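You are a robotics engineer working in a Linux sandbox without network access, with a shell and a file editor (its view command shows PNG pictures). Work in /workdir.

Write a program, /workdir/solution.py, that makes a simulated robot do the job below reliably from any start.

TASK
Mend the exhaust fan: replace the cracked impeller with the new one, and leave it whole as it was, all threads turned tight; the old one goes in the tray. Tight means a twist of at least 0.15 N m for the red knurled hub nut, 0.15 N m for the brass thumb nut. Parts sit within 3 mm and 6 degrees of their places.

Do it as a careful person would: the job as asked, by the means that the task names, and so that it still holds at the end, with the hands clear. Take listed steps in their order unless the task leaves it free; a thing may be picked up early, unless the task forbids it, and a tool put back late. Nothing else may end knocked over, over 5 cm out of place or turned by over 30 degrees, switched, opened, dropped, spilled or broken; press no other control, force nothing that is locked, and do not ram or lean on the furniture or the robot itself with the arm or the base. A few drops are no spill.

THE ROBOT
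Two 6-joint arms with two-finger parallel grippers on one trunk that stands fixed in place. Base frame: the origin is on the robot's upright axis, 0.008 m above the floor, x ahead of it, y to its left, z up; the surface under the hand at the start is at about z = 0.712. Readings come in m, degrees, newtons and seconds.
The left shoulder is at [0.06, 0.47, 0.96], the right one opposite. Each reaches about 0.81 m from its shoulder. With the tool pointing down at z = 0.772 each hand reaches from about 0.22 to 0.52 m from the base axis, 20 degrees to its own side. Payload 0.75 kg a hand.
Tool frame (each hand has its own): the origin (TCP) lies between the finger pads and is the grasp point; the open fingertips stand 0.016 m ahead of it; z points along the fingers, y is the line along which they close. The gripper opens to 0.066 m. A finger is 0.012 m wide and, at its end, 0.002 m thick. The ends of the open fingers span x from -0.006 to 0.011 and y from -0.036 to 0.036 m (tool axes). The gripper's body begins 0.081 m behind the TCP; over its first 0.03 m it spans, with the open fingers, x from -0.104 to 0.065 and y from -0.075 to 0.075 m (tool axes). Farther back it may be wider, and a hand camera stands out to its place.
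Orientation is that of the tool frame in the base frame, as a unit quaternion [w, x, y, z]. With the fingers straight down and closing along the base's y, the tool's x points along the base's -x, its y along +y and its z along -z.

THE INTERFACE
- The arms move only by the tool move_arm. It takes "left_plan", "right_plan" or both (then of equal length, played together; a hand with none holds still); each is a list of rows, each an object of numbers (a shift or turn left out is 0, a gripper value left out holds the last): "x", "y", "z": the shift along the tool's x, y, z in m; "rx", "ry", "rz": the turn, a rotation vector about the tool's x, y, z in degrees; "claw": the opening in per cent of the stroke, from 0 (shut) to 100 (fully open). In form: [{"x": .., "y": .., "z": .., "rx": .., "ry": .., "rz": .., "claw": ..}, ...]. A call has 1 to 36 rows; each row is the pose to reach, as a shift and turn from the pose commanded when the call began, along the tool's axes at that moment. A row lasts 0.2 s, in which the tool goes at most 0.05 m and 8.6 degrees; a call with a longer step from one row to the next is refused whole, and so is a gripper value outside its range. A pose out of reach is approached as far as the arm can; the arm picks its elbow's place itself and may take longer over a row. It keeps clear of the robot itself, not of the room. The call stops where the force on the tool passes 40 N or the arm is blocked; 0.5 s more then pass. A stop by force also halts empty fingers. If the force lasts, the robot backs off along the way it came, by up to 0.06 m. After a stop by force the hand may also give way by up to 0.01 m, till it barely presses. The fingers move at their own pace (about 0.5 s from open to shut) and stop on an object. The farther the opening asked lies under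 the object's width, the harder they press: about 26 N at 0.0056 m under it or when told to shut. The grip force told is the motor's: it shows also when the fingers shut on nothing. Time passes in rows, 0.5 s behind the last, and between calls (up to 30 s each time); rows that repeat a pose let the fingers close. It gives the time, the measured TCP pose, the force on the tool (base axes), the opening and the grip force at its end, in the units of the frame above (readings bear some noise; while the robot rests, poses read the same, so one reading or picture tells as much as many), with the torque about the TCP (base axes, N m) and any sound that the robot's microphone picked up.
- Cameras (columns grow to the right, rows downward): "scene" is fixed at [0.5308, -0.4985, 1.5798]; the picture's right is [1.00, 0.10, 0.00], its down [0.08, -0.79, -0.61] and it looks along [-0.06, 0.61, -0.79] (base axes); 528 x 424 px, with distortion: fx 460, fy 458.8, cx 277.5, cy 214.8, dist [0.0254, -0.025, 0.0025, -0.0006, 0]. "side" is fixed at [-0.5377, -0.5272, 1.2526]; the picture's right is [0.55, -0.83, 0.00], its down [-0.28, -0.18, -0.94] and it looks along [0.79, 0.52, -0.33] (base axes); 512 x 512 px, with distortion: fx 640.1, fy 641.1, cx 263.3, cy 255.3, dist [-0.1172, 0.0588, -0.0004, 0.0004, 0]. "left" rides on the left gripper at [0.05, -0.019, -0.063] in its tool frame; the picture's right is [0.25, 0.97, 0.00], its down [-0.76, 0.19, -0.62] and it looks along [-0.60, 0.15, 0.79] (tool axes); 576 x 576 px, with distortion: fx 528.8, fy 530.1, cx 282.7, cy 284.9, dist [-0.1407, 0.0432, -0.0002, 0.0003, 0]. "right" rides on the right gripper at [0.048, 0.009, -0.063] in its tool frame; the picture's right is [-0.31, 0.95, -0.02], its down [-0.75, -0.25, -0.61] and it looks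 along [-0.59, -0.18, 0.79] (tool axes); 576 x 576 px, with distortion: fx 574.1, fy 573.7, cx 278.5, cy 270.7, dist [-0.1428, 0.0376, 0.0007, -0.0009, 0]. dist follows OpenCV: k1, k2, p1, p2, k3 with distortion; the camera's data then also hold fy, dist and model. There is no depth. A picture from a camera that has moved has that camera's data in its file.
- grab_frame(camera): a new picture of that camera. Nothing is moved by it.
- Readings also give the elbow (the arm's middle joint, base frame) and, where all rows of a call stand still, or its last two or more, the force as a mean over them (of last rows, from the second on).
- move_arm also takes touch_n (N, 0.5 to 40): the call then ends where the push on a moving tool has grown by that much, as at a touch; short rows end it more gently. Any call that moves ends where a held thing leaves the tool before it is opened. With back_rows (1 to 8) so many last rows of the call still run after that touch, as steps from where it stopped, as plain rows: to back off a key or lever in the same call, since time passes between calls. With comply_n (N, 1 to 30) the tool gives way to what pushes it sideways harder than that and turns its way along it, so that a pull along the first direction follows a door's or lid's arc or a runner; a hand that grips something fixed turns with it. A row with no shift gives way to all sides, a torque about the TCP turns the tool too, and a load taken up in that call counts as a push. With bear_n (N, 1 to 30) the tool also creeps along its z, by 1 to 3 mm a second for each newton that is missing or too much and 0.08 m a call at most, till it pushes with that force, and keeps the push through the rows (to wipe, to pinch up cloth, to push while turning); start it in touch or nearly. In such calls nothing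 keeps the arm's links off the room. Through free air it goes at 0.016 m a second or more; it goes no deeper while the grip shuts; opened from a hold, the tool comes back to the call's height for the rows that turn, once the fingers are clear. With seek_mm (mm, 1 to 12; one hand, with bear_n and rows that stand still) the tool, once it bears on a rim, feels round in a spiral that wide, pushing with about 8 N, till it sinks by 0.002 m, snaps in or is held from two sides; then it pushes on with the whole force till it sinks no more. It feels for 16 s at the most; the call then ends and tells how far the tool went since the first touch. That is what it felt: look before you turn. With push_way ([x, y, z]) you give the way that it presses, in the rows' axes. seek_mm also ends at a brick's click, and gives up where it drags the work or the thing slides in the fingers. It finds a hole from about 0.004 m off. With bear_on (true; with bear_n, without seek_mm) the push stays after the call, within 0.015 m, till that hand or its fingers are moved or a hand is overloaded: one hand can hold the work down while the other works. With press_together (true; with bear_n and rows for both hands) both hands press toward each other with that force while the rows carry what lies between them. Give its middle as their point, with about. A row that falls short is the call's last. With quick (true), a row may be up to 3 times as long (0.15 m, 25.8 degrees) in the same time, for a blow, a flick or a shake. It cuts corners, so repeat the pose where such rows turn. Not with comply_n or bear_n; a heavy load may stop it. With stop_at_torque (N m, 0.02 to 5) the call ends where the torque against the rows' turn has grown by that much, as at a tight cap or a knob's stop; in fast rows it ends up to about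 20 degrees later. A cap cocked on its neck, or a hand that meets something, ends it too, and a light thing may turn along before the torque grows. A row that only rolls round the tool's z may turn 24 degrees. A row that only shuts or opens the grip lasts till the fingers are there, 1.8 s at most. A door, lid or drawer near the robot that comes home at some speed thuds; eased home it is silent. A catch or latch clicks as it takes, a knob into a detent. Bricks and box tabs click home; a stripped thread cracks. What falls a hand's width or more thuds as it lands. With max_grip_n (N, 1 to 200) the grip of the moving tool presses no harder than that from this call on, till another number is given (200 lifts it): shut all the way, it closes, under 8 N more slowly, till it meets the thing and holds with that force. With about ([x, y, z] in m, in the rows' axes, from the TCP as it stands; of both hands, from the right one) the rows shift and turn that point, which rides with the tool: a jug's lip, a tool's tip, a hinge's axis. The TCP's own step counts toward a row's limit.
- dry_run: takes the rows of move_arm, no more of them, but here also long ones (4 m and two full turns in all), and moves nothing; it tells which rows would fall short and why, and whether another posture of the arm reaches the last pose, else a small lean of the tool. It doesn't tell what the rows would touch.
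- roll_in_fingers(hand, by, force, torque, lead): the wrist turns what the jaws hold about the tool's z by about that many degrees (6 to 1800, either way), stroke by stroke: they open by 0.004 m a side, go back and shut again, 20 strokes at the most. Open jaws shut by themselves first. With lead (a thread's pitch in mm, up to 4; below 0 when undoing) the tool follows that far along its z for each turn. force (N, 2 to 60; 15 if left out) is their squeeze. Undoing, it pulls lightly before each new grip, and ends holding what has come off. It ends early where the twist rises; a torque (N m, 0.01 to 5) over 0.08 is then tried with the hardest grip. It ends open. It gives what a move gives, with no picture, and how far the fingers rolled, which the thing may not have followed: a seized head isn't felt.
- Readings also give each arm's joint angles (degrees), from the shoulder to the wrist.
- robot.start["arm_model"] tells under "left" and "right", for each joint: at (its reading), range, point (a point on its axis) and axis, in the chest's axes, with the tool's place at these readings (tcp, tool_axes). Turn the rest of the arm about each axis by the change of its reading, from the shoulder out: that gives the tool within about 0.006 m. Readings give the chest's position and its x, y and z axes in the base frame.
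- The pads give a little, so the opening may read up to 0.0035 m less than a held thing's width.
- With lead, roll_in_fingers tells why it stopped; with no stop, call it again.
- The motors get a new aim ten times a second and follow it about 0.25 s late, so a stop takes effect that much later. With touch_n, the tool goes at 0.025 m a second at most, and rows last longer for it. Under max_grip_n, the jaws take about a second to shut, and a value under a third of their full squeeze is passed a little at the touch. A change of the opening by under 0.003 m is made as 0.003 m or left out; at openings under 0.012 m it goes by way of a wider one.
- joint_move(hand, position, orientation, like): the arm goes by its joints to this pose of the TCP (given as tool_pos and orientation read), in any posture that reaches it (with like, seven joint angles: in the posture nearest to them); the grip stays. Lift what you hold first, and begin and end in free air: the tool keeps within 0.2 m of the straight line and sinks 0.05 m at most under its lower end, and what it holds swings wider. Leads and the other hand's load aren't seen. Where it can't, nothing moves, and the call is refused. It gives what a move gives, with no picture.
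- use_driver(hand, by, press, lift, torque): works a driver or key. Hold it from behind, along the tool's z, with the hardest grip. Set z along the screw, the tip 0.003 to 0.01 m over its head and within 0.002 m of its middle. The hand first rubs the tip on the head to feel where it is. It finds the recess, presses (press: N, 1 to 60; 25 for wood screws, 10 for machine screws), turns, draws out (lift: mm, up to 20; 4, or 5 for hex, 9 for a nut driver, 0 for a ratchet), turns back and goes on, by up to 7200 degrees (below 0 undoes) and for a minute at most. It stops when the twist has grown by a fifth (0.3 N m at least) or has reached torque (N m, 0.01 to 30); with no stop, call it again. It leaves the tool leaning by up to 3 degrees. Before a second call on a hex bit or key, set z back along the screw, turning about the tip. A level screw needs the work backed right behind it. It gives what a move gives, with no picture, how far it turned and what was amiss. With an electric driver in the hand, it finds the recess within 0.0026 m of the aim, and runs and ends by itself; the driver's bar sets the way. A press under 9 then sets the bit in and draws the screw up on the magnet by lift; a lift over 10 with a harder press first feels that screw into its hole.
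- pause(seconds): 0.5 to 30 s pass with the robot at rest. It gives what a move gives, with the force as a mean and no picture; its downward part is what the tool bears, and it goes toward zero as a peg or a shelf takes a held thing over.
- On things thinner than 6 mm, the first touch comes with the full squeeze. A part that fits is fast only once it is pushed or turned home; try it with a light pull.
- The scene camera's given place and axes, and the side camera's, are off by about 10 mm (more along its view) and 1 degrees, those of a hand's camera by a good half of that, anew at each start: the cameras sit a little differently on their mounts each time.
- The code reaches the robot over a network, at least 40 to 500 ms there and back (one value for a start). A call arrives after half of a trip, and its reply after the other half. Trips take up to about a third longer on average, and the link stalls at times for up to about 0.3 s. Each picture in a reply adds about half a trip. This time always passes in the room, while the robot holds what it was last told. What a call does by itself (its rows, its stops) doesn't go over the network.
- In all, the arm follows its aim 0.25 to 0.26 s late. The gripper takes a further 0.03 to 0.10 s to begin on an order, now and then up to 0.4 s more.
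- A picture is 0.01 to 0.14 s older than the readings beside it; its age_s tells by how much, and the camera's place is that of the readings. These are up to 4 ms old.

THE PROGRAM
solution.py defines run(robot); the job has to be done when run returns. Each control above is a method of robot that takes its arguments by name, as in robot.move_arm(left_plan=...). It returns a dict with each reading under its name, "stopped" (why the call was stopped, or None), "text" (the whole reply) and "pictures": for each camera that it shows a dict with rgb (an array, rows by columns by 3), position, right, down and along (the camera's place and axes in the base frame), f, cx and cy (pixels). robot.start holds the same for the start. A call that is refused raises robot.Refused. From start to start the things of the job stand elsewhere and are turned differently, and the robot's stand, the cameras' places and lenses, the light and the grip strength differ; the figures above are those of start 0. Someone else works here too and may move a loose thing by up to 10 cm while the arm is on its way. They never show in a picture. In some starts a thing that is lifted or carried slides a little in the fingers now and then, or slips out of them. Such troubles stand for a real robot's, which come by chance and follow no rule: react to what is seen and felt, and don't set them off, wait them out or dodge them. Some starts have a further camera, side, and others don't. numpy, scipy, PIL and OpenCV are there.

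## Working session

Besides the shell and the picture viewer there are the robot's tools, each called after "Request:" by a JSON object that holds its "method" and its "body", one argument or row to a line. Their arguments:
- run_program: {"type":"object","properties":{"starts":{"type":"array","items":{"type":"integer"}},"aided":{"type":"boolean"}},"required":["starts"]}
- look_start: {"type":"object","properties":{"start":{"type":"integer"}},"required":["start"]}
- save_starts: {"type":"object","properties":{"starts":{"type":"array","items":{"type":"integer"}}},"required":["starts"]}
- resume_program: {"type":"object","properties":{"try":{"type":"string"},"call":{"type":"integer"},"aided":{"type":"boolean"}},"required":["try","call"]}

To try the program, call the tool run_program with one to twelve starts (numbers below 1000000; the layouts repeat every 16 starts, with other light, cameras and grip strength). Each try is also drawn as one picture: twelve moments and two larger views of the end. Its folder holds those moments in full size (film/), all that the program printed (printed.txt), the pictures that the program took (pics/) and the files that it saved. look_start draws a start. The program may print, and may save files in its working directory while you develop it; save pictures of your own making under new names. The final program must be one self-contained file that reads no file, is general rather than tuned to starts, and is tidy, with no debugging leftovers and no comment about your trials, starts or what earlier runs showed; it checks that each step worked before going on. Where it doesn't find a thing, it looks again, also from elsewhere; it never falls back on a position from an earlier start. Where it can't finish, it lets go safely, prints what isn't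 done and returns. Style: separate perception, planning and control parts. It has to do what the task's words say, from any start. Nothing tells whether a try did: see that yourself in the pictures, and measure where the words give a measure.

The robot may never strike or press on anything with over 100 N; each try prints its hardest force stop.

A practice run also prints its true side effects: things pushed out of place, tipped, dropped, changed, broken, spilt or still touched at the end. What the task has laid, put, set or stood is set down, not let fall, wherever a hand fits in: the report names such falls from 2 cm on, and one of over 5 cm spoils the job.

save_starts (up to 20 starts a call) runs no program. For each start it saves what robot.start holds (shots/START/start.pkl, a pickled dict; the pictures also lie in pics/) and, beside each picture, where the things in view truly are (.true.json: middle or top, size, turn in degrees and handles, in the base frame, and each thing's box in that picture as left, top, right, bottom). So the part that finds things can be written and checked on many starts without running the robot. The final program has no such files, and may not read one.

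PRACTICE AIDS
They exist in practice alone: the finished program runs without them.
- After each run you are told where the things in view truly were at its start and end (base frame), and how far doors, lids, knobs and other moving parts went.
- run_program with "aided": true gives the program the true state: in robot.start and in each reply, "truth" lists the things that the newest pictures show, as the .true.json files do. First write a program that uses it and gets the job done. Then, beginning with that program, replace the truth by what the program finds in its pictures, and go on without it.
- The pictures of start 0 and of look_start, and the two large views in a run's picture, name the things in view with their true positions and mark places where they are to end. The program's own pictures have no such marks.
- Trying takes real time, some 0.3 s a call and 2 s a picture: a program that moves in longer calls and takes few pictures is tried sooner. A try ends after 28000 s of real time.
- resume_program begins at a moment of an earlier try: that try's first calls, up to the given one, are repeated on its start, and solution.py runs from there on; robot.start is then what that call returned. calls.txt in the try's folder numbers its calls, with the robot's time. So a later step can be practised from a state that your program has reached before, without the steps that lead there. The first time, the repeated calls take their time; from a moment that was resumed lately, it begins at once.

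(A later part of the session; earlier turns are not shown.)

```bash
cd /workdir && cat src/c_perception.py src/d_planning.py
```

```text
# ======================================================================================
# Perception
# ======================================================================================

Fit = namedtuple("Fit", "pose covariance share count")


def spread(shift, tilt, yaw=1e-4, height=None):
    """A covariance for the pose of a thing, from standard deviations in the outer axes."""
    return np.diag([shift, shift, shift if height is None else height, tilt, tilt, yaw]) ** 2


class View:
    """One picture, freed of lens distortion, with the pose of its camera."""

    BORDER = 16
    DIRECTIONS = 16

    def __init__(self, picture):
        self.focal = np.array([picture["f"], picture.get("fy", picture["f"])])
        self.middle = np.array([picture["cx"], picture["cy"]]) + self.BORDER
        raw, straight = np.eye(3), np.eye(3)
        raw[:2] = np.c_[np.diag(self.focal), self.middle - self.BORDER]
        straight[:2] = np.c_[np.diag(self.focal), self.middle]
        rows, columns = picture["rgb"].shape[:2]
        x, y = cv2.initUndistortRectifyMap(
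            raw, np.array(picture.get("dist", np.zeros(5)), float), None, straight,
            (columns + 2 * self.BORDER, rows + 2 * self.BORDER), cv2.CV_32F)
        smooth = cv2.GaussianBlur(np.float32(picture["rgb"]), (0, 0), 0.6)
        self.rgb = cv2.remap(smooth, x, y, cv2.INTER_LINEAR, borderMode=cv2.BORDER_REPLICATE)
        self.free = np.uint8((x > 3) & (x < columns - 4) & (y > 3) & (y < rows - 4))
        left, _, right = np.linalg.svd(np.c_[picture["right"], picture["down"], picture["along"]])
        self.camera = pose_of(picture["position"], left @ right)

    def project(self, points):
        local = carry(inverse(self.camera), points)
        return local[..., :2] / np.maximum(local[..., 2:], 2 * MM) * self.focal + self.middle

    def rays(self, pixels):
        flat = (np.asarray(pixels) - self.middle) / self.focal
        return np.concatenate([flat, np.ones_like(flat[..., :1])], -1) @ self.camera[:3, :3].T

    def on_level(self, pixels, height):
        """Where the rays through the pixels meet a level plane."""
        rays = self.rays(pixels)
        eye = self.camera[:3, 3]
        return eye + rays * (height - eye[2]) / np.minimum(rays[..., 2:], -1e-3)

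    def cover(self, hulls, margin=5):
        """Leaves out of all further work what lies behind these convex sets of points."""
        for points in hulls:
            outline = cv2.convexHull(np.int32(np.round(self.project(points))))
            cv2.fillConvexPoly(self.free, outline, 0)
            cv2.polylines(self.free, [outline], True, 0, 2 * margin)

    def index(self, pixels):
        """Rows and columns of the pixels; those outside fall on the picture's unused border."""
        whole = np.clip(pixels + 0.5, 0, np.array(self.free.shape[::-1]) - 1).astype(np.int32)
        return whole[..., 1], whole[..., 0]

    def shows(self, pixels):
        return self.free[self.index(pixels)] > 0

    def outline(self, shape, pose):
        """The shape's visible edges: outer points, pixels, normals in the picture and kinds."""
        own, tangents, kinds = shape.seen_from(carry(inverse(pose), self.camera[:3, 3]))
        points = carry(pose, own)
        pixels = self.project(points)
        along = unit(self.project(carry(pose, own + 0.1 * MM * tangents)) - pixels)
        return points, pixels, np.c_[-along[:, 1], along[:, 0]], kinds

    def nearest_edges(self, pixels, normals, kinds, reach):
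        """For each pixel the offset along its normal to the likeliest edge, and its contrast."""
        steps = np.arange(-reach - 3, reach + 3.01, 0.5)
        lines = pixels[:, None] + steps[:, None] * normals[:, None]
        sideways = np.c_[normals[:, 1], -normals[:, 0]][:, None]
        profile = np.mean([cv2.remap(self.rgb, np.float32(lines + k * sideways), None,
                                     cv2.INTER_LINEAR, borderMode=cv2.BORDER_REPLICATE)
                           for k in range(-2, 3)], 0)
        level = profile.mean((1, 2))[:, None] + 20
        jump = profile[:, 8:-4] - profile[:, 4:-8]
        step = np.linalg.norm(jump, axis=2) / level / 1.7
        green = np.log((profile[..., 1] + 12) / (profile[..., 0] + 12))
        grey = profile.mean(2)
        response = np.choose(kinds[:, None], [
            step,
            (step / 2 + (green[:, 4:-8] - green[:, 8:-4]).clip(0))
            * (green[:, :-12] - green[:, 12:] > 0.06),
            jump.mean(2).clip(0) / level,
            (grey[:, 6:-6] - np.maximum(grey[:, :-12], grey[:, 12:])).clip(0) / level])
        steps = steps[7:-7]
        before, here, after = response[:, :-2], response[:, 1:-1], response[:, 2:]
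        peaks = here * ((here >= before) & (here > after))
        merit = np.sqrt(peaks) * np.exp(-0.5 * (steps / (0.8 * reach)) ** 2)
        best = np.arange(len(pixels)), merit.argmax(1)
        bend = np.minimum(before[best] - 2 * here[best] + after[best], -1e-9)
        fraction = np.clip(0.5 * (before[best] - after[best]) / bend, -0.5, 0.5)
        return steps[best[1]] + 0.5 * fraction, peaks[best]

    @cached_property
    def gradients(self):
        tones = cv2.GaussianBlur(np.log(self.rgb + 12), (0, 0), 1.0)
        return cv2.Sobel(tones, -1, 1, 0, scale=1 / 8), cv2.Sobel(tones, -1, 0, 1, scale=1 / 8)

    def evidence(self, kind, direction, slack):
        """How much each pixel looks like lying within `slack` of an edge of this kind."""
        cos, sin = around(np.array(direction * 2 * np.pi / self.DIRECTIONS))[:2].tolist()
        across = cv2.addWeighted(self.gradients[0], cos, self.gradients[1], sin, 0)
        along = cv2.addWeighted(self.gradients[0], -sin, self.gradients[1], cos, 0)
        if kind in (GREEN, DARK):
            mix = np.array([[33.0, -33, 0]] if kind == GREEN else [[8.0, 8, 8]])
            strength = cv2.transform(across, mix) - 1.5 * abs(cv2.transform(along, mix))
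        else:
            mix = np.full((1, 3), 280.0)
            strength = (np.sqrt(cv2.transform(across * across, mix))
                        - 1.5 * np.sqrt(cv2.transform(along * along, mix)))
        disc = cv2.getStructuringElement(cv2.MORPH_ELLIPSE, (2 * slack + 1,) * 2)
        near = cv2.dilate(np.clip(strength - 0.1, 0, 1) * self.free, disc)
        return (cv2.GaussianBlur(near, (0, 0), 0.6 * slack) - 0.25) * self.free


def refine(view, shape, expected, covariance, start=None, reaches=(10, 8, 6, 4, 3, 3)):
    """Fits the shape's pose to the edges in the picture, weighed against what was expected."""
    pose = expected if start is None else start
    trust = np.linalg.inv(covariance)
    for reach in reaches:
        outline = view.outline(shape, pose)
        points, pixels, normals, kinds = (column[view.shows(outline[1])] for column in outline)
        if len(points) < 6:
            return Fit(expected, covariance, 0.0, 0)
        offsets, contrast = view.nearest_edges(pixels, normals, kinds, reach)
        slopes = np.stack([((view.project(points + 1e-5 * axis) - pixels) * normals).sum(1) / 1e-5
                           for axis in np.eye(3)], 1)
        jacobian = np.c_[slopes, np.cross(points - pose[:3, 3], slopes)]
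        clarity = np.clip((contrast - 0.02) / 0.06, 0, 1)
        step, pull = np.zeros(6), trust @ gap(pose, expected)
        for width in reach * np.array([1, 0.6, 0.35, 0.25]):
            weighted = jacobian.T * clarity / (1 + ((offsets - jacobian @ step) / width) ** 2) ** 2
            information = weighted @ jacobian + trust
            step = np.linalg.solve(information, weighted @ offsets + pull)
        pose = nudged(pose, step)
    matched = (abs(offsets - jacobian @ step) < 1.2) & (clarity > 0.3)
    return Fit(pose, np.linalg.inv(information), matched.mean(), matched.sum())


def candidates(view, shape, poses, shifts, slack=3, count=4):
    """Tries each of the poses with each of the shifts and gives the most promising results."""
    maps, found = {}, []
    to_camera = inverse(view.camera)
    local_shifts = np.float32(shifts @ to_camera[:3, :3].T)
    for pose in poses:
        points, _, normals, kinds = view.outline(shape, pose)
        turns = np.arctan2(normals[:, 1], normals[:, 0]) / (2 * np.pi)
        directions = np.round(turns * view.DIRECTIONS).astype(int) % view.DIRECTIONS
        scores = np.zeros(len(shifts), np.float32)
        for point, kind, direction in zip(np.float32(carry(to_camera, points)), kinds, directions):
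            if kind == STEP:
                direction %= view.DIRECTIONS // 2
            if (kind, direction) not in maps:
                maps[kind, direction] = view.evidence(kind, direction, slack)
            local = point + local_shifts
            pixels = local[:, :2] / np.maximum(local[:, 2:], 2 * MM) * view.focal + view.middle
            scores += maps[kind, direction][view.index(pixels)]
        for _ in range(count):
            best = scores.argmax()
            found.append((scores[best], shifted(pose, shifts[best])))
            scores[np.linalg.norm(shifts - shifts[best], axis=1) < 5 * MM] = -np.inf
    return [pose for _, pose in sorted(found, key=lambda one: -one[0])[:count]]


def locate(view, shape, expected, covariance, slack=3):
    """Finds the shape anywhere within 2.5 standard deviations of the expected pose."""
    deviations = 2.5 * np.sqrt(np.diag(covariance))
    points = view.outline(shape, expected)[0]
    pitch = 1.3 * slack * np.median(np.linalg.norm(points - view.camera[:3, 3], axis=1)) / view.focal[0]
    radius = np.linalg.norm(points - expected[:3, 3], axis=1).mean()
    sight = points.mean(0) - view.camera[:3, 3]
    depth_pitch = pitch * abs(sight[2]) / radius

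    def ladder(half, step):
        return np.arange(-round(half / step), round(half / step) + 1) * step

    sideways = [ladder(half, pitch) for half in deviations[:2]]
    x, y, z = np.meshgrid(*sideways, ladder(deviations[2], depth_pitch))
    shifts = np.c_[x.ravel(), y.ravel(), z.ravel()]
    poses = [nudged(expected, np.r_[0, 0, 0, 0, 0, yaw]) for yaw in ladder(deviations[5], pitch / radius)]
    starts = candidates(view, shape, poses, shifts, slack)
    return max((refine(view, shape, expected, covariance, start) for start in starts),
               key=lambda fit: fit.count * fit.share)


def find_mount(view, mount, opening):
    """Corrects where a hand camera sits by where it sees the fingers."""
    view.camera = mount
    fit = locate(view, fingers_shape(opening), np.eye(4), spread(6 * MM, 1e-4))
    return fit._replace(pose=inverse(fit.pose) @ mount)


# ======================================================================================
# Planning
# ======================================================================================

HAND_LENGTH = 0.2
WRIST_REACH = 0.585
ROLL_LIMIT = 166 * DEG


class Kinematics:
    """One arm's chain of six joints, in the frame of its readings."""

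    JOINTS = [0, 1, 3, 4, 5, 6]

    def __init__(self, model, chest, tool):
        self.home = np.array(model["at"])[self.JOINTS] * DEG
        self.points = np.array(model["point"])[self.JOINTS] + chest
        self.axes = unit(np.array(model["axis"])[self.JOINTS])
        self.shoulder = self.points[1]
        self.tool = tool

    def forward(self, joints):
        """The tool's pose and its Jacobian."""
        pose, points, axes = np.eye(4), [], []
        for angle, point, axis in zip(joints - self.home, self.points, self.axes):
            points.append(carry(pose, point))
            axes.append(pose[:3, :3] @ axis)
            rotation = turn(axis * angle)
            pose = pose @ pose_of(point - rotation @ point, rotation)
        pose = pose @ self.tool
        return pose, np.c_[np.cross(axes, pose[:3, 3] - np.array(points)), axes].T

    def solve(self, pose, joints):
        """The joint angles for a pose, starting from nearby ones."""
        for _ in range(40):
            reached, jacobian = self.forward(joints)
            step = np.linalg.solve(jacobian.T @ jacobian + 1e-6 * np.eye(6),
                                   jacobian.T @ gap(reached, pose))
            joints = joints + step / max(1, abs(step).max() / 0.3)
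            if abs(step).max() < 1e-4:
                break
        return joints

    def slack(self, joints):
        """Middle and half width of the band in which a joint's aim may lie without moving it."""
        pose = self.forward(joints)[0]
        weight = pose[:3, 3] - 0.6 * HAND_LENGTH * pose[:3, 2]
        reach = np.linalg.norm((weight - self.shoulder)[:2])
        middle = np.array([0, 0.1 - 3.2 * reach, -0.2, 0, 0, 0])
        half = np.array([0.13, 0.55 + reach, 0.33, 0.15, 0.22, 0.2])
        return middle * DEG, half * DEG

    def bearing(self, position):
        x, y = (position - self.shoulder)[:2]
        return np.arctan2(y, x)

    def reaches(self, pose):
        wrist = pose[:3, 3] - HAND_LENGTH * pose[:3, 2]
        return np.linalg.norm(wrist - self.shoulder) < WRIST_REACH

    def straight_path(self, joints, goal, stride):
        """Joint angles along a straight line; the hand rolls the way that its range allows."""
        start = self.forward(joints)[0]
        roll = np.clip(wrap(self.solve(goal, joints)[5]), -1.03 * ROLL_LIMIT, 1.03 * ROLL_LIMIT) - joints[5]
        whole = gap(start, goal @ upright((0, 0, 0), roll))
        count = int(np.ceil(max(np.linalg.norm(whole[:3]) / stride,
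                                np.linalg.norm(whole[3:] - roll * start[:3, 2]) / (6.5 * DEG), 1)))
        path = []
        for share in np.arange(1, count + 1) / count:
            joints = self.solve(nudged(start, share * whole) @ upright((0, 0, 0), -share * roll), joints)
            path.append(joints)
        return path
```

```bash
cd /workdir && cat src/e_control.py dev/tools.py dev/build.py
```

```text
# ======================================================================================
# Control
# ======================================================================================

STROKE = 66 * MM
FAST, SLOW, CREEP = 30 * MM, 8 * MM, 2.5 * MM


class Setback(Exception):
    """A step did not work out; it may be tried again."""


class Arm:
    """One arm with its hand and camera. It makes up for the sag and friction of the joints."""

    ROWS = 36

    def __init__(self, robot, side):
        self.robot, self.side, self.reply = robot, side, robot.start
        self.chain = Kinematics(robot.start["arm_model"][side], robot.start["chest position"],
                                self.reading)
        self.joints = self.chain.home
        self.aim = self.reading
        self.sag = np.zeros(6)
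        self.skew = np.zeros(3)
        self.mount = inverse(self.reading) @ View(robot.start["pictures"][side]).camera

    # ---- readings

    def read(self, name):
        return np.array(self.reply[f"{self.side}_{name}"])

    @property
    def reading(self):
        quaternion = np.roll(self.read("orientation"), -1)
        return pose_of(self.read("tool_pos"), Rotation.from_quat(quaternion).as_matrix())

    @property
    def pose(self):
        """The hand's pose: the reading, less the skew that the camera has found in it."""
        return nudged(self.reading, np.r_[0, 0, 0, self.skew])

    @property
    def opening(self):
        return float(self.read("gripper_width"))

    def photograph(self):
        view = View(self.robot.grab_frame(camera=self.side)["pictures"][self.side])
        view.camera = self.pose @ self.mount
        return view

    def look(self):
        view = self.photograph()
        view.cover(carry(self.pose, hull) for hull in finger_hulls(self.opening))
        return view

    # ---- moves

    def note(self, reply):
        self.reply = reply
        self.joints = self.chain.solve(self.reading, self.read("joint angles")[self.chain.JOINTS] * DEG)

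    def send(self, rows, **options):
        self.note(self.robot.move_arm(**{f"{self.side}_plan": rows}, **options))
        return self.reply["stopped"]

    def play(self, aims, claw=None):
        """Commands a series of poses, one for each row."""
        while aims:
            rows = []
            for aim in aims[:self.ROWS]:
                step = inverse(self.aim) @ aim
                numbers = np.r_[step[:3, 3], turn_vector(step) / DEG]
                if np.linalg.norm(numbers[3:]) > 120:
                    break
                rows.append(dict(zip(("x", "y", "z", "rx", "ry", "rz"), numbers.tolist())))
            if claw is not None:
                rows[0]["claw"] = claw
            self.aim, aims = aims[len(rows) - 1], aims[len(rows):]
            if self.send(rows):
                self.aim = self.reading
                raise Setback(self.reply["stopped"])

    def aim_for(self, joints, directions=0.0):
        """The pose to command so that joints which move in these directions get there."""
        middle, half = self.chain.slack(joints)
        return self.chain.forward(joints + middle + self.sag + directions * half)[0]

    def anchor(self):
        """In free air: commands an absolute pose, so that the aim is known exactly."""
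        self.aim = self.aim_for(self.joints)
        quaternion = np.roll(Rotation.from_matrix(self.aim[:3, :3]).as_quat(), 1)
        self.note(self.robot.joint_move(hand=self.side, position=self.aim[:3, 3].tolist(),
                                        orientation=quaternion.tolist()))

    def move(self, *goals, stride=FAST, opening=None, free=True):
        """Goes along straight lines. Moves through free air teach how much the joints sag."""
        path = [self.joints]
        for goal in goals:
            path += self.chain.straight_path(path[-1], nudged(goal, np.r_[0, 0, 0, -self.skew]), stride)
        path.insert(-1, 0.3 * path[-2] + 0.7 * path[-1])
        directions, aims = np.zeros(6), []
        for before, after in zip(path, path[1:]):
            directions = np.clip(directions + (after - before) / (0.12 * DEG), -1, 1)
            if not aims:
                aims.append(self.aim_for(before, directions))
            aims.append(self.aim_for(after, directions))
        aims = self.subdivided(aims) + [aims[-1]] * 2 + [self.aim_for(path[-1])]
        self.play(aims, None if opening is None else 100 * opening / STROKE)
        if free:
            self.sag += 0.5 * np.clip(path[-1] - self.joints, -2 * DEG, 2 * DEG)

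    def subdivided(self, aims):
        """The poses, with more in between where a row would be too long."""
        result = []
        for before, after in zip([self.aim] + aims, aims):
            step = gap(before, after)
            count = int(max(np.linalg.norm(step[:3]) / 0.047, np.linalg.norm(step[3:]) / (8 * DEG))) + 1
            result += [nudged(before, step * (k + 1) / count) for k in range(count)]
        return result

    def settle(self, goal, tolerance=0.8 * MM, tries=4):
        """Corrects until the readings show the goal; heights count half."""
        for _ in range(tries):
            if np.linalg.norm(gap(self.pose, goal)[:3] * (1, 1, 0.5)) < tolerance:
                return
            self.move(goal, stride=SLOW)

    def grip(self, force):
        self.send([{"claw": 0}], max_grip_n=force)

    def open(self, opening):
        self.send([{"claw": 100 * opening / STROKE}])

    def roll(self, angle, advance=0.0, pace=23.5 * DEG, first=(), **options):
        """Rolls about the fingers' axis, clockwise seen from the wrist, and goes along it."""
        count = max(int(np.ceil(abs(angle) / pace)), 1)
        rows = [{"rz": angle / DEG * k / count, "z": advance * k / count} for k in range(1, count + 1)]
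        before = self.joints[5]
        stopped = self.send([*first, *rows], **options)
        if stopped and "measured one" in stopped:
            self.aim = self.reading
        else:
            share = (before - self.joints[5]) / angle if stopped else 1
            self.aim = self.aim @ upright((0, 0, advance * share), angle * share)
        return stopped


import sys,pickle,json,glob,time,os
sys.path.insert(0,'/workdir/dev')
from lib import *
np.set_printoptions(suppress=True,precision=3,linewidth=190)
def mm(v): return (np.asarray(v)*1000).round(1)
def g6(g): return '%s %s'%(mm(g[:3]),(g[3:]/DEG).round(1))
def picture(view,sc=1):
    im=((view.rgb[...,::-1].clip(0,255)/255.)**.7*255).astype(np.uint8)
    return cv2.resize(im,None,fx=sc,fy=sc,interpolation=cv2.INTER_CUBIC)
def draw(view,shape,pose,im=None,sc=1):
    if im is None: im=picture(view,sc)
    P,U,N,K=view.outline(shape,pose);ok=view.shows(U)
    if ok.sum()<1: return im
    off,c=view.nearest_edges(U[ok],N[ok],K[ok],3);good=(abs(off)<1.2)&(c>.038)
    for u,g in zip(U[ok],good): cv2.circle(im,tuple(np.round(((u+.5)*sc-.5)*8).astype(int).tolist()),12,(0,255,0) if g else (0,0,255),-1,cv2.LINE_AA,3)
    return im
def sheet(ims,cols,size,out,labels=None):
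    rows=(len(ims)+cols-1)//cols;M=np.zeros((rows*size,cols*size,3),np.uint8)
    for k,im in enumerate(ims):
        s=size/max(im.shape[:2]);im=cv2.resize(im,None,fx=s,fy=s,interpolation=cv2.INTER_AREA if s<1 else cv2.INTER_CUBIC)[:size,:size]
        r,c=divmod(k,cols);M[r*size:r*size+im.shape[0],c*size:c*size+im.shape[1]]=im
        if labels: cv2.putText(M,str(labels[k]),(c*size+3,r*size+14),0,.45,(0,255,255),1)
    cv2.imwrite('/workdir/v/'+out,M)
class Fake:
    def __init__(s,start): s.start=start
class Spy:
    """wraps the robot: numbers calls, logs them, keeps each picture's data"""
    def __init__(s,robot,n=0):
        s.robot=robot;s.start=robot.start;s.Refused=robot.Refused;s.n=n;s.last=robot.start;s.truth=robot.start.get('truth',[]);s.log=open('calls.log','w',buffering=1);s.t0=time.time()
    def __getstate__(s): return {}
    def __setstate__(s,d): pass
    def __getattr__(s,name):
        if name.startswith('_') or name=='robot': raise AttributeError(name)
        def call(**kw):
            r=getattr(s.robot,name)(**kw);s.n+=1
            if name=='grab_frame':
                s.truth=r.get('truth',[]);s.shot={k:v for k,v in r['pictures'][kw['camera']].items() if k!='rgb'};os.makedirs('own',exist_ok=True);cv2.imwrite('own/%d.png'%s.n,r['pictures'][kw['camera']]['rgb'][...,::-1],[cv2.IMWRITE_PNG_COMPRESSION,1])
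                print(s.n,'picture',kw['camera'],file=s.log)
            elif 'clock' in r:
                s.last=r;h=kw.get('hand') or ('left' if 'left_plan' in kw else 'right');rows=kw.get(h+'_plan',[{}])
                ex=[l for l in r['text'].split('\n') if not l.startswith(('clock','left_','right_','chest','left joints','right joints'))]
                print(s.n,name[:5],h[0],'t%.0f/%.0f'%(r['clock'],time.time()-s.t0),len(rows),{k:round(v*(1000 if k in 'xyz' else 1),1) for k,v in {**rows[0],**rows[-1]}.items() if abs(v)>(.001 if k in 'xyz' else 1) or k=='claw'},
                      {k:v for k,v in kw.items() if k not in(h+'_plan','hand','position','orientation')} or '',mm(r[h+'_tool_pos']),'j7',r[h+'_joint angles'][6],'F',r.get(h+'_mean force',r[h+'_force']),'Tz',r[h+'_wrist_torque'][2],'w',mm(r[h+'_gripper_width']),r[h+'_grasp_force'],ex or '',file=s.log)
            return r
        return call
    def true(s,name): return [t for t in s.truth if name in t['name']]
    def tell(s,*names):
        return '; '.join('%s %s y%d t%d'%(t['name'].split()[0]+'.'+t['name'].split()[-1],[round(x*1000) for x in t['centre'][:2]+t['foot_top_z']],t['yaw'],t['tilt']) for n in names for t in s.true(n))
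def keep(spy,arm,tag,**more):
    with open('views.pkl','ab') as f:
        pickle.dump(dict(n=spy.n,tag=tag,shot=spy.shot,side=arm.side,reading=arm.reading,pose=arm.pose,mount=arm.mount.copy(),joints=arm.joints,opening=arm.opening,truth=spy.truth,**more),f)
def records(run):
    out=[]
    with open(f'/workdir/runs/{run}/views.pkl','rb') as f:
        while True:
            try: r=pickle.load(f)
            except EOFError: return out
            r['run']=run;out.append(r)
def view_of(r,fingers=True):
    v=View({**r['shot'],'rgb':cv2.imread(f"/workdir/runs/{r['run']}/own/{r['n']}.png")[...,::-1]});v.camera=r['pose']@r['mount']
    if fingers: v.cover(carry(r['pose'],h) for h in finger_hulls(r['opening']))
    return v
def bundle(mk,P,free,items,rngs=(10,8,6,5,4,3,3,3),tilt=.05):
    """items: [view,pose,scale]; mk(P)->Shape in mm"""
    P=dict(P);n=len(free)
    def alledges(sh,eye): return Edges(*sh.contours(eye),None)
    for rng in rngs:
        Js=[];O=[];W=[]
        base=mk(P);var={k:mk({**P,k:P[k]+.01}) for k in free}
        for i,(v,T,sc) in enumerate(items):
            eye=carry(inverse(T),v.camera[:3,3]);sh=base.placed(scale=sc);e=alledges(sh,eye);X=carry(T,e.points);U=v.project(X)
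            al=unit(v.project(carry(T,e.points+1e-4*e.tangents))-U);N=np.c_[-al[:,1],al[:,0]];ok=~hidden(e.points,eye,sh.solids)&v.shows(U)
            X,U,N=X[ok],U[ok],N[ok];off,st=v.nearest_edges(U,N,e.kinds[ok],rng)
            G=np.stack([((v.project(X+1e-5*a)-U)*N).sum(1)/1e-5 for a in np.eye(3)],1)
            J=np.zeros((len(U),n+6*len(items)));J[:,n+6*i:n+6*i+6]=np.c_[G*MM,np.cross(X-T[:3,3],G)*DEG]
            for j,k in enumerate(free):
                e2=alledges(var[k].placed(scale=sc),eye);J[:,j]=((carry(T,e2.points[ok])-X)*G).sum(1)/.01
            Js.append(J);O.append(off);W.append(np.clip((st-.02)/.06,0,1))
        J=np.vstack(Js);off=np.concatenate(O);w0=np.concatenate(W);x=np.zeros(J.shape[1]);D=np.diag([.05]*n+[.05,.05,.05,tilt,tilt,.05]*len(items))
        for c in(rng,rng*.6,rng*.35,rng*.3):
            w=w0/(1+((off-J@x)/c)**2)**2;H=(J.T*w)@J+D;x=np.linalg.solve(H,(J.T*w)@off)
        for j,k in enumerate(free):P[k]+=x[j]
        for i,it in enumerate(items): it[1]=nudged(it[1],x[n+6*i:n+6*i+6]*np.r_[[MM]*3,[DEG]*3])
    sd=np.sqrt(np.diag(np.linalg.inv(H)))
    print('med',np.median(abs(off-J@x)).round(2),' '.join(f'{k}={P[k]:.2f}({sd[j]:.2f})' for j,k in enumerate(free)))
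    return P
def rectify(view,T,scale,half,px):
    g=np.linspace(-half,half,px);x,y=np.meshgrid(g,-g);U=view.project(carry(T,np.stack([x,y,0*x],-1)*scale))
    im=cv2.remap(picture(view),np.float32(U),None,cv2.INTER_CUBIC)
    for k in range(-int(half//10),int(half//10)+1):
        for j in range(-int(half//10),int(half//10)+1): cv2.circle(im,(int(px/2+k*10*px/2/half),int(px/2+j*10*px/2/half)),2 if k==j==0 else 1,(255,0,0),-1)
    return im

def fitfan(r,sh,sd=4*MM):
    v=view_of(r);A=lever(r['fan'][:3,3]-r['pose'][:3,3]);f=locate(v,sh.placed(scale=r['scale']),r['fan'],A@spread(sd,1.5*DEG,1.5*DEG)@A.T,4);return [v,f.pose,r['scale']]
def truepose(r,name):
    t=min([t for t in r['truth'] if name in t['name']],key=lambda t:np.linalg.norm(t['centre']-r['pose'][:3,3]))
    return upright([*t['centre'][:2],t['centre'][2]-t['size'][2]/2],t['yaw']*DEG)
def fitpart(r,name,sh,yaw=1e-4,tilt=.5*DEG):
    v=view_of(r);f=locate(v,sh.placed(scale=r['scale']),truepose(r,name),spread(3*MM,tilt,yaw),4);return [v,f.pose,r['scale']]
import glob,sys
def source(skip=()):
    return ''.join(open(f).read() for f in sorted(glob.glob('/workdir/src/[a-z]_*.py')) if f.split('/')[-1][0] not in skip).rstrip()+'\n'
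if __name__=='__main__':
    open('/workdir/dev/lib.py','w').write(source())
    if 'final' in sys.argv: open('/workdir/solution.py','w').write(source())
```

```bash
cd /workdir && cat dev/ex2.py; cat solution.py; ls runs
```

```text
from tools import *
class Ex:
    def __init__(s,spy):
        s.spy=spy;s.a=Arm(spy,'left');s.b=Arm(spy,'right')
        f=spy.true('green')[0];s.scale=f['size'][0]/170;s.true=upright([*f['centre'][:2],f['foot_top_z'][0]],(f['yaw']+45)*DEG);s.fan=s.true.copy();s.on={'near','far','guard'}
    def save(s): pickle.dump(s,open(f'state{s.spy.n}.pkl','wb'));print('SAVED',s.spy.n)
    def at(s,x,z): return carry(s.fan,np.array([x,0,z])*s.scale)
    def shape(s,skip=None):
        sh=housing_shape()
        for n,p,c in(('near',thumb_nut_shape(),(-POST_OFFSET,0,82)),('far',thumb_nut_shape(),(POST_OFFSET,0,82)),('guard',guard_shape(),(0,0,112))):
            if n in s.on: sh+=p.placed(c) if n!=skip else p.placed(c).bulk()+p.placed(np.array(c)+[0,0,7]).bulk()
        return sh.placed(scale=s.scale)
    def snap(s,tag,a=None,**k):
        a=a or s.a;v=a.look();keep(s.spy,a,tag,on=set(s.on),fan=s.fan,scale=s.scale,**k);return v
    def calib(s,a):
        v=a.photograph();keep(s.spy,a,'cal');f=find_mount(v,a.mount,a.opening);a.mount=f.pose;print('mount',mm(f.pose[:3,3]),f[2:])
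    def look(s,level=0,tag='look',skip=None):
        a=s.a;v=s.snap(tag);A=lever(s.fan[:3,3]-a.pose[:3,3])
        cov=A@[spread(2*MM,.4*DEG,.8*DEG),spread(3*MM,1*DEG,1.5*DEG),spread(8*MM,4*DEG,4*DEG)][level]@A.T
        f=locate(v,s.shape(skip),s.fan,cov,3+level);g=gap(s.fan,f.pose);print(s.spy.n,'  fan',g6(g),round(f.share,2),f.count)
        if f.share<.5 or f.count<25: return
        c=-g[3:]*[1,1,level==2];old=a.pose;a.skew=turn_vector(turn(c)@turn(a.skew));P=a.pose@inverse(old)@f.pose;s.fan=upright(P[:3,3],yaw_of(P))
    def move(s,*T,a=None,**k):
        a=a or s.a;a.move(*T,**k);print(s.spy.n,'move miss',g6(gap(T[-1],a.pose)),'sag',(a.sag/DEG).round(2))
    def settle(s,T):
        n=s.spy.n;s.a.settle(T);print(s.spy.n,'settle',s.spy.n-n,g6(gap(T,s.a.pose)))
    def disc(s,p,r,sd=2*MM,bore=3.17,tag='disc'):
        v=s.snap(tag,p=p);sh=Shape([ring((0,0,0),r,40)]+([ring((0,0,0),bore,12)] if bore else [])).placed(scale=s.scale)
        f=locate(v,sh,upright(p),spread(sd,.3*DEG));print(s.spy.n,'  disc',mm(f.pose[:3,3]),'in tool',mm(carry(inverse(s.a.pose),f.pose[:3,3])),round(f.share,2),f.count)
        return f.pose[:3,3] if f.share>.45 else p
    def unscrew(s,x,z,name,n,bore=3.17,sign=-1,deep=4):
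        a=s.a;p=s.at(x,z);yaw=a.chain.bearing(p)
        s.move(pointing_down(s.at(x,165),yaw),opening=.04);s.look(1);p=s.at(x,z)
        s.move(pointing_down(p+UP*.028,yaw),stride=SLOW*2);p=s.disc(p,13,bore=bore)
        a.roll(-sign*ROLL_LIMIT+a.joints[5]);yaw=yaw_of(a.pose);p=s.disc(p,13,bore=bore)
        s.move(pointing_down(p+UP*deep*MM,yaw),stride=SLOW)
        for i in range(n):
            p=s.disc(p,13,bore=bore);print('     ',s.spy.tell(name,'green','cracked'));a.settle(pointing_down(p+UP*deep*MM,yaw),1.3*MM,3)
            if i==0:
                a.grip(200)
                for k in range(4): a.roll(sign*3*DEG);print('   Tz',a.read('wrist_torque'),a.joints[5]/DEG)
            st=a.roll(sign*ROLL_LIMIT+a.joints[5],-.001,first=[dict(claw=0)],max_grip_n=200 if i==0 else 12);print(s.spy.n,'stroke w',a.opening,a.read('wrist_torque'),st)
            a.roll(-sign*ROLL_LIMIT*(i<n-1)+a.joints[5],first=[dict(claw=56)])
        return p
    def take(s,p,r,name,bore=3.17,deep=4,force=15,up=.03):
        a=s.a;yaw=yaw_of(a.pose);p=s.disc(p,r,bore=bore);s.settle(pointing_down(p+UP*deep*MM,yaw));s.snap('before');a.grip(force);print('w',a.opening);s.snap('gripped');T=a.pose
        s.move(shifted(T,UP*.008),stride=CREEP,free=False);s.snap('held');print('     ',s.spy.tell(name,'green'),a.read('force'))
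        if a.pose[2,3]-T[2,3]<.002: print('STUCK?')
        s.move(shifted(T,UP*up*.65),stride=CREEP);s.snap('held');print('     ',s.spy.tell(name,'green'),a.read('force'))
        if s.spy.true('green')[0]['tilt']>0: raise Setback('fan lifted')
        s.move(shifted(T,UP*up),stride=CREEP);s.snap('held');print('     ',s.spy.tell(name,'green'),a.read('force'))
        s.move(shifted(T,UP*(up+.015)),stride=SLOW);s.snap('held')
    def park(s,fwd,left,h,name,turned=None):
        a=s.a;xy=s.true[:2,3]+[fwd,left];z=s.fan[2,3];T=a.pose;yaw=a.chain.bearing(np.r_[xy,0]) if turned is None else turned
        s.move(pose_of([*T[:2,3],z+.16],T[:3,:3]),pointing_down([*xy,z+.16],yaw),pointing_down([*xy,z+h+.03],yaw));s.snap('held')
        s.move(pointing_down([*xy,z+h-.004],yaw),stride=.005,free=False);s.snap('set');print('     ',s.spy.tell(name),a.read('force'),a.opening)
        a.open(.045);s.move(pointing_down([*xy,z+h+.025],yaw),stride=SLOW);s.snap('parked');print('     ',s.spy.tell(name))
        s.move(pointing_down([*xy,z+.16],yaw));s.snap('parked')
def resume(robot,run,n):
    spy=Spy(robot,n);s=pickle.load(open(f'/workdir/runs/{run}/state{n}.pkl','rb'));s.spy=s.a.robot=s.b.robot=spy;return s
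def take2(s,z,name,force=15,up=.03,yaw=None,opening=.04):
    a=s.a
    if yaw is not None:
        s.move(pointing_down(s.at(0,165),yaw),opening=opening);s.look(1,'open');s.move(pointing_down(s.at(0,z+35),yaw));s.look(0,'open');s.move(pointing_down(s.at(0,z),yaw),stride=SLOW)
    yaw=yaw_of(a.pose);s.look(0,'before');s.settle(pointing_down(s.at(0,z),yaw));a.grip(force);print('w',a.opening);s.snap('gripped');T=a.pose
    for h in(.008,up*.65,up,up+.015):
        s.move(shifted(T,UP*h),stride=CREEP,free=h>=up);s.snap('held');print('     ',s.spy.tell(name,'green'),a.read('force'))
        if s.spy.true('green')[0]['foot_top_z'][0]>s.true[2,3]+.002: raise Setback('fan lifted')
Ex.take2=take2
import sys; sys.path.insert(0,'/workdir/dev')
from ex2 import *
import traceback
def run(robot):
    sys.stdout=open('out.txt','w',buffering=1)
    e=resume(robot,'012_start6',195);a=e.a;s=e
    def tell(tag):
        s.snap('t');print(tag,'j7 %.1f'%(a.joints[5]/DEG),'lag %.1f'%(turn_vector(inverse(a.reading)@a.aim)[2]/DEG),'T %.2f'%(-a.read('wrist_torque')@a.reading[:3,2]),'Fz',a.read('force')[2],'z',mm(a.pose[2,3]),s.spy.tell('hub','green'),a.reply['stopped'] or '',[l for l in a.reply['text'].split('\n') if 'sound' in l or 'hear' in l] or '')
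    try:
        a.roll(-200*DEG);T=pointing_down(e.at(0,87),yaw_of(a.pose));a.settle(T);a.grip(200)
        for k in range(8): a.roll(3*DEG);tell('free')
        a.open(.04);a.roll(-24*DEG);a.settle(T);a.grip(200)
        a.move(shifted(T,-UP*.012),stride=CREEP,free=False);tell('press')
        a.play([shifted(a.aim,-UP*.008)]*3);tell('press')
        for k in range(16):
            a.roll(3*DEG);tell('down')
            if a.read('wrist_torque')[2]>.75: break
        for k in range(16):
            a.roll(-3*DEG);tell('back')
        a.roll(-80*DEG);tell('undone')
        a.roll(180*DEG,pace=6*DEG,stop_at_torque=.15);tell('slow')
        a.roll(-140*DEG);tell('undone')
        a.roll(240*DEG,stop_at_torque=.15,max_grip_n=8);tell('fast')
    except Exception: traceback.print_exc(file=sys.stdout)
002_start3
004_start3
005_start3
006_start3
007_start3
008_start3
009_start0
009_start3
009_start6
010_start6
011_start11
011_start3
011_start6
012_start6
013_start6
014_start6
```

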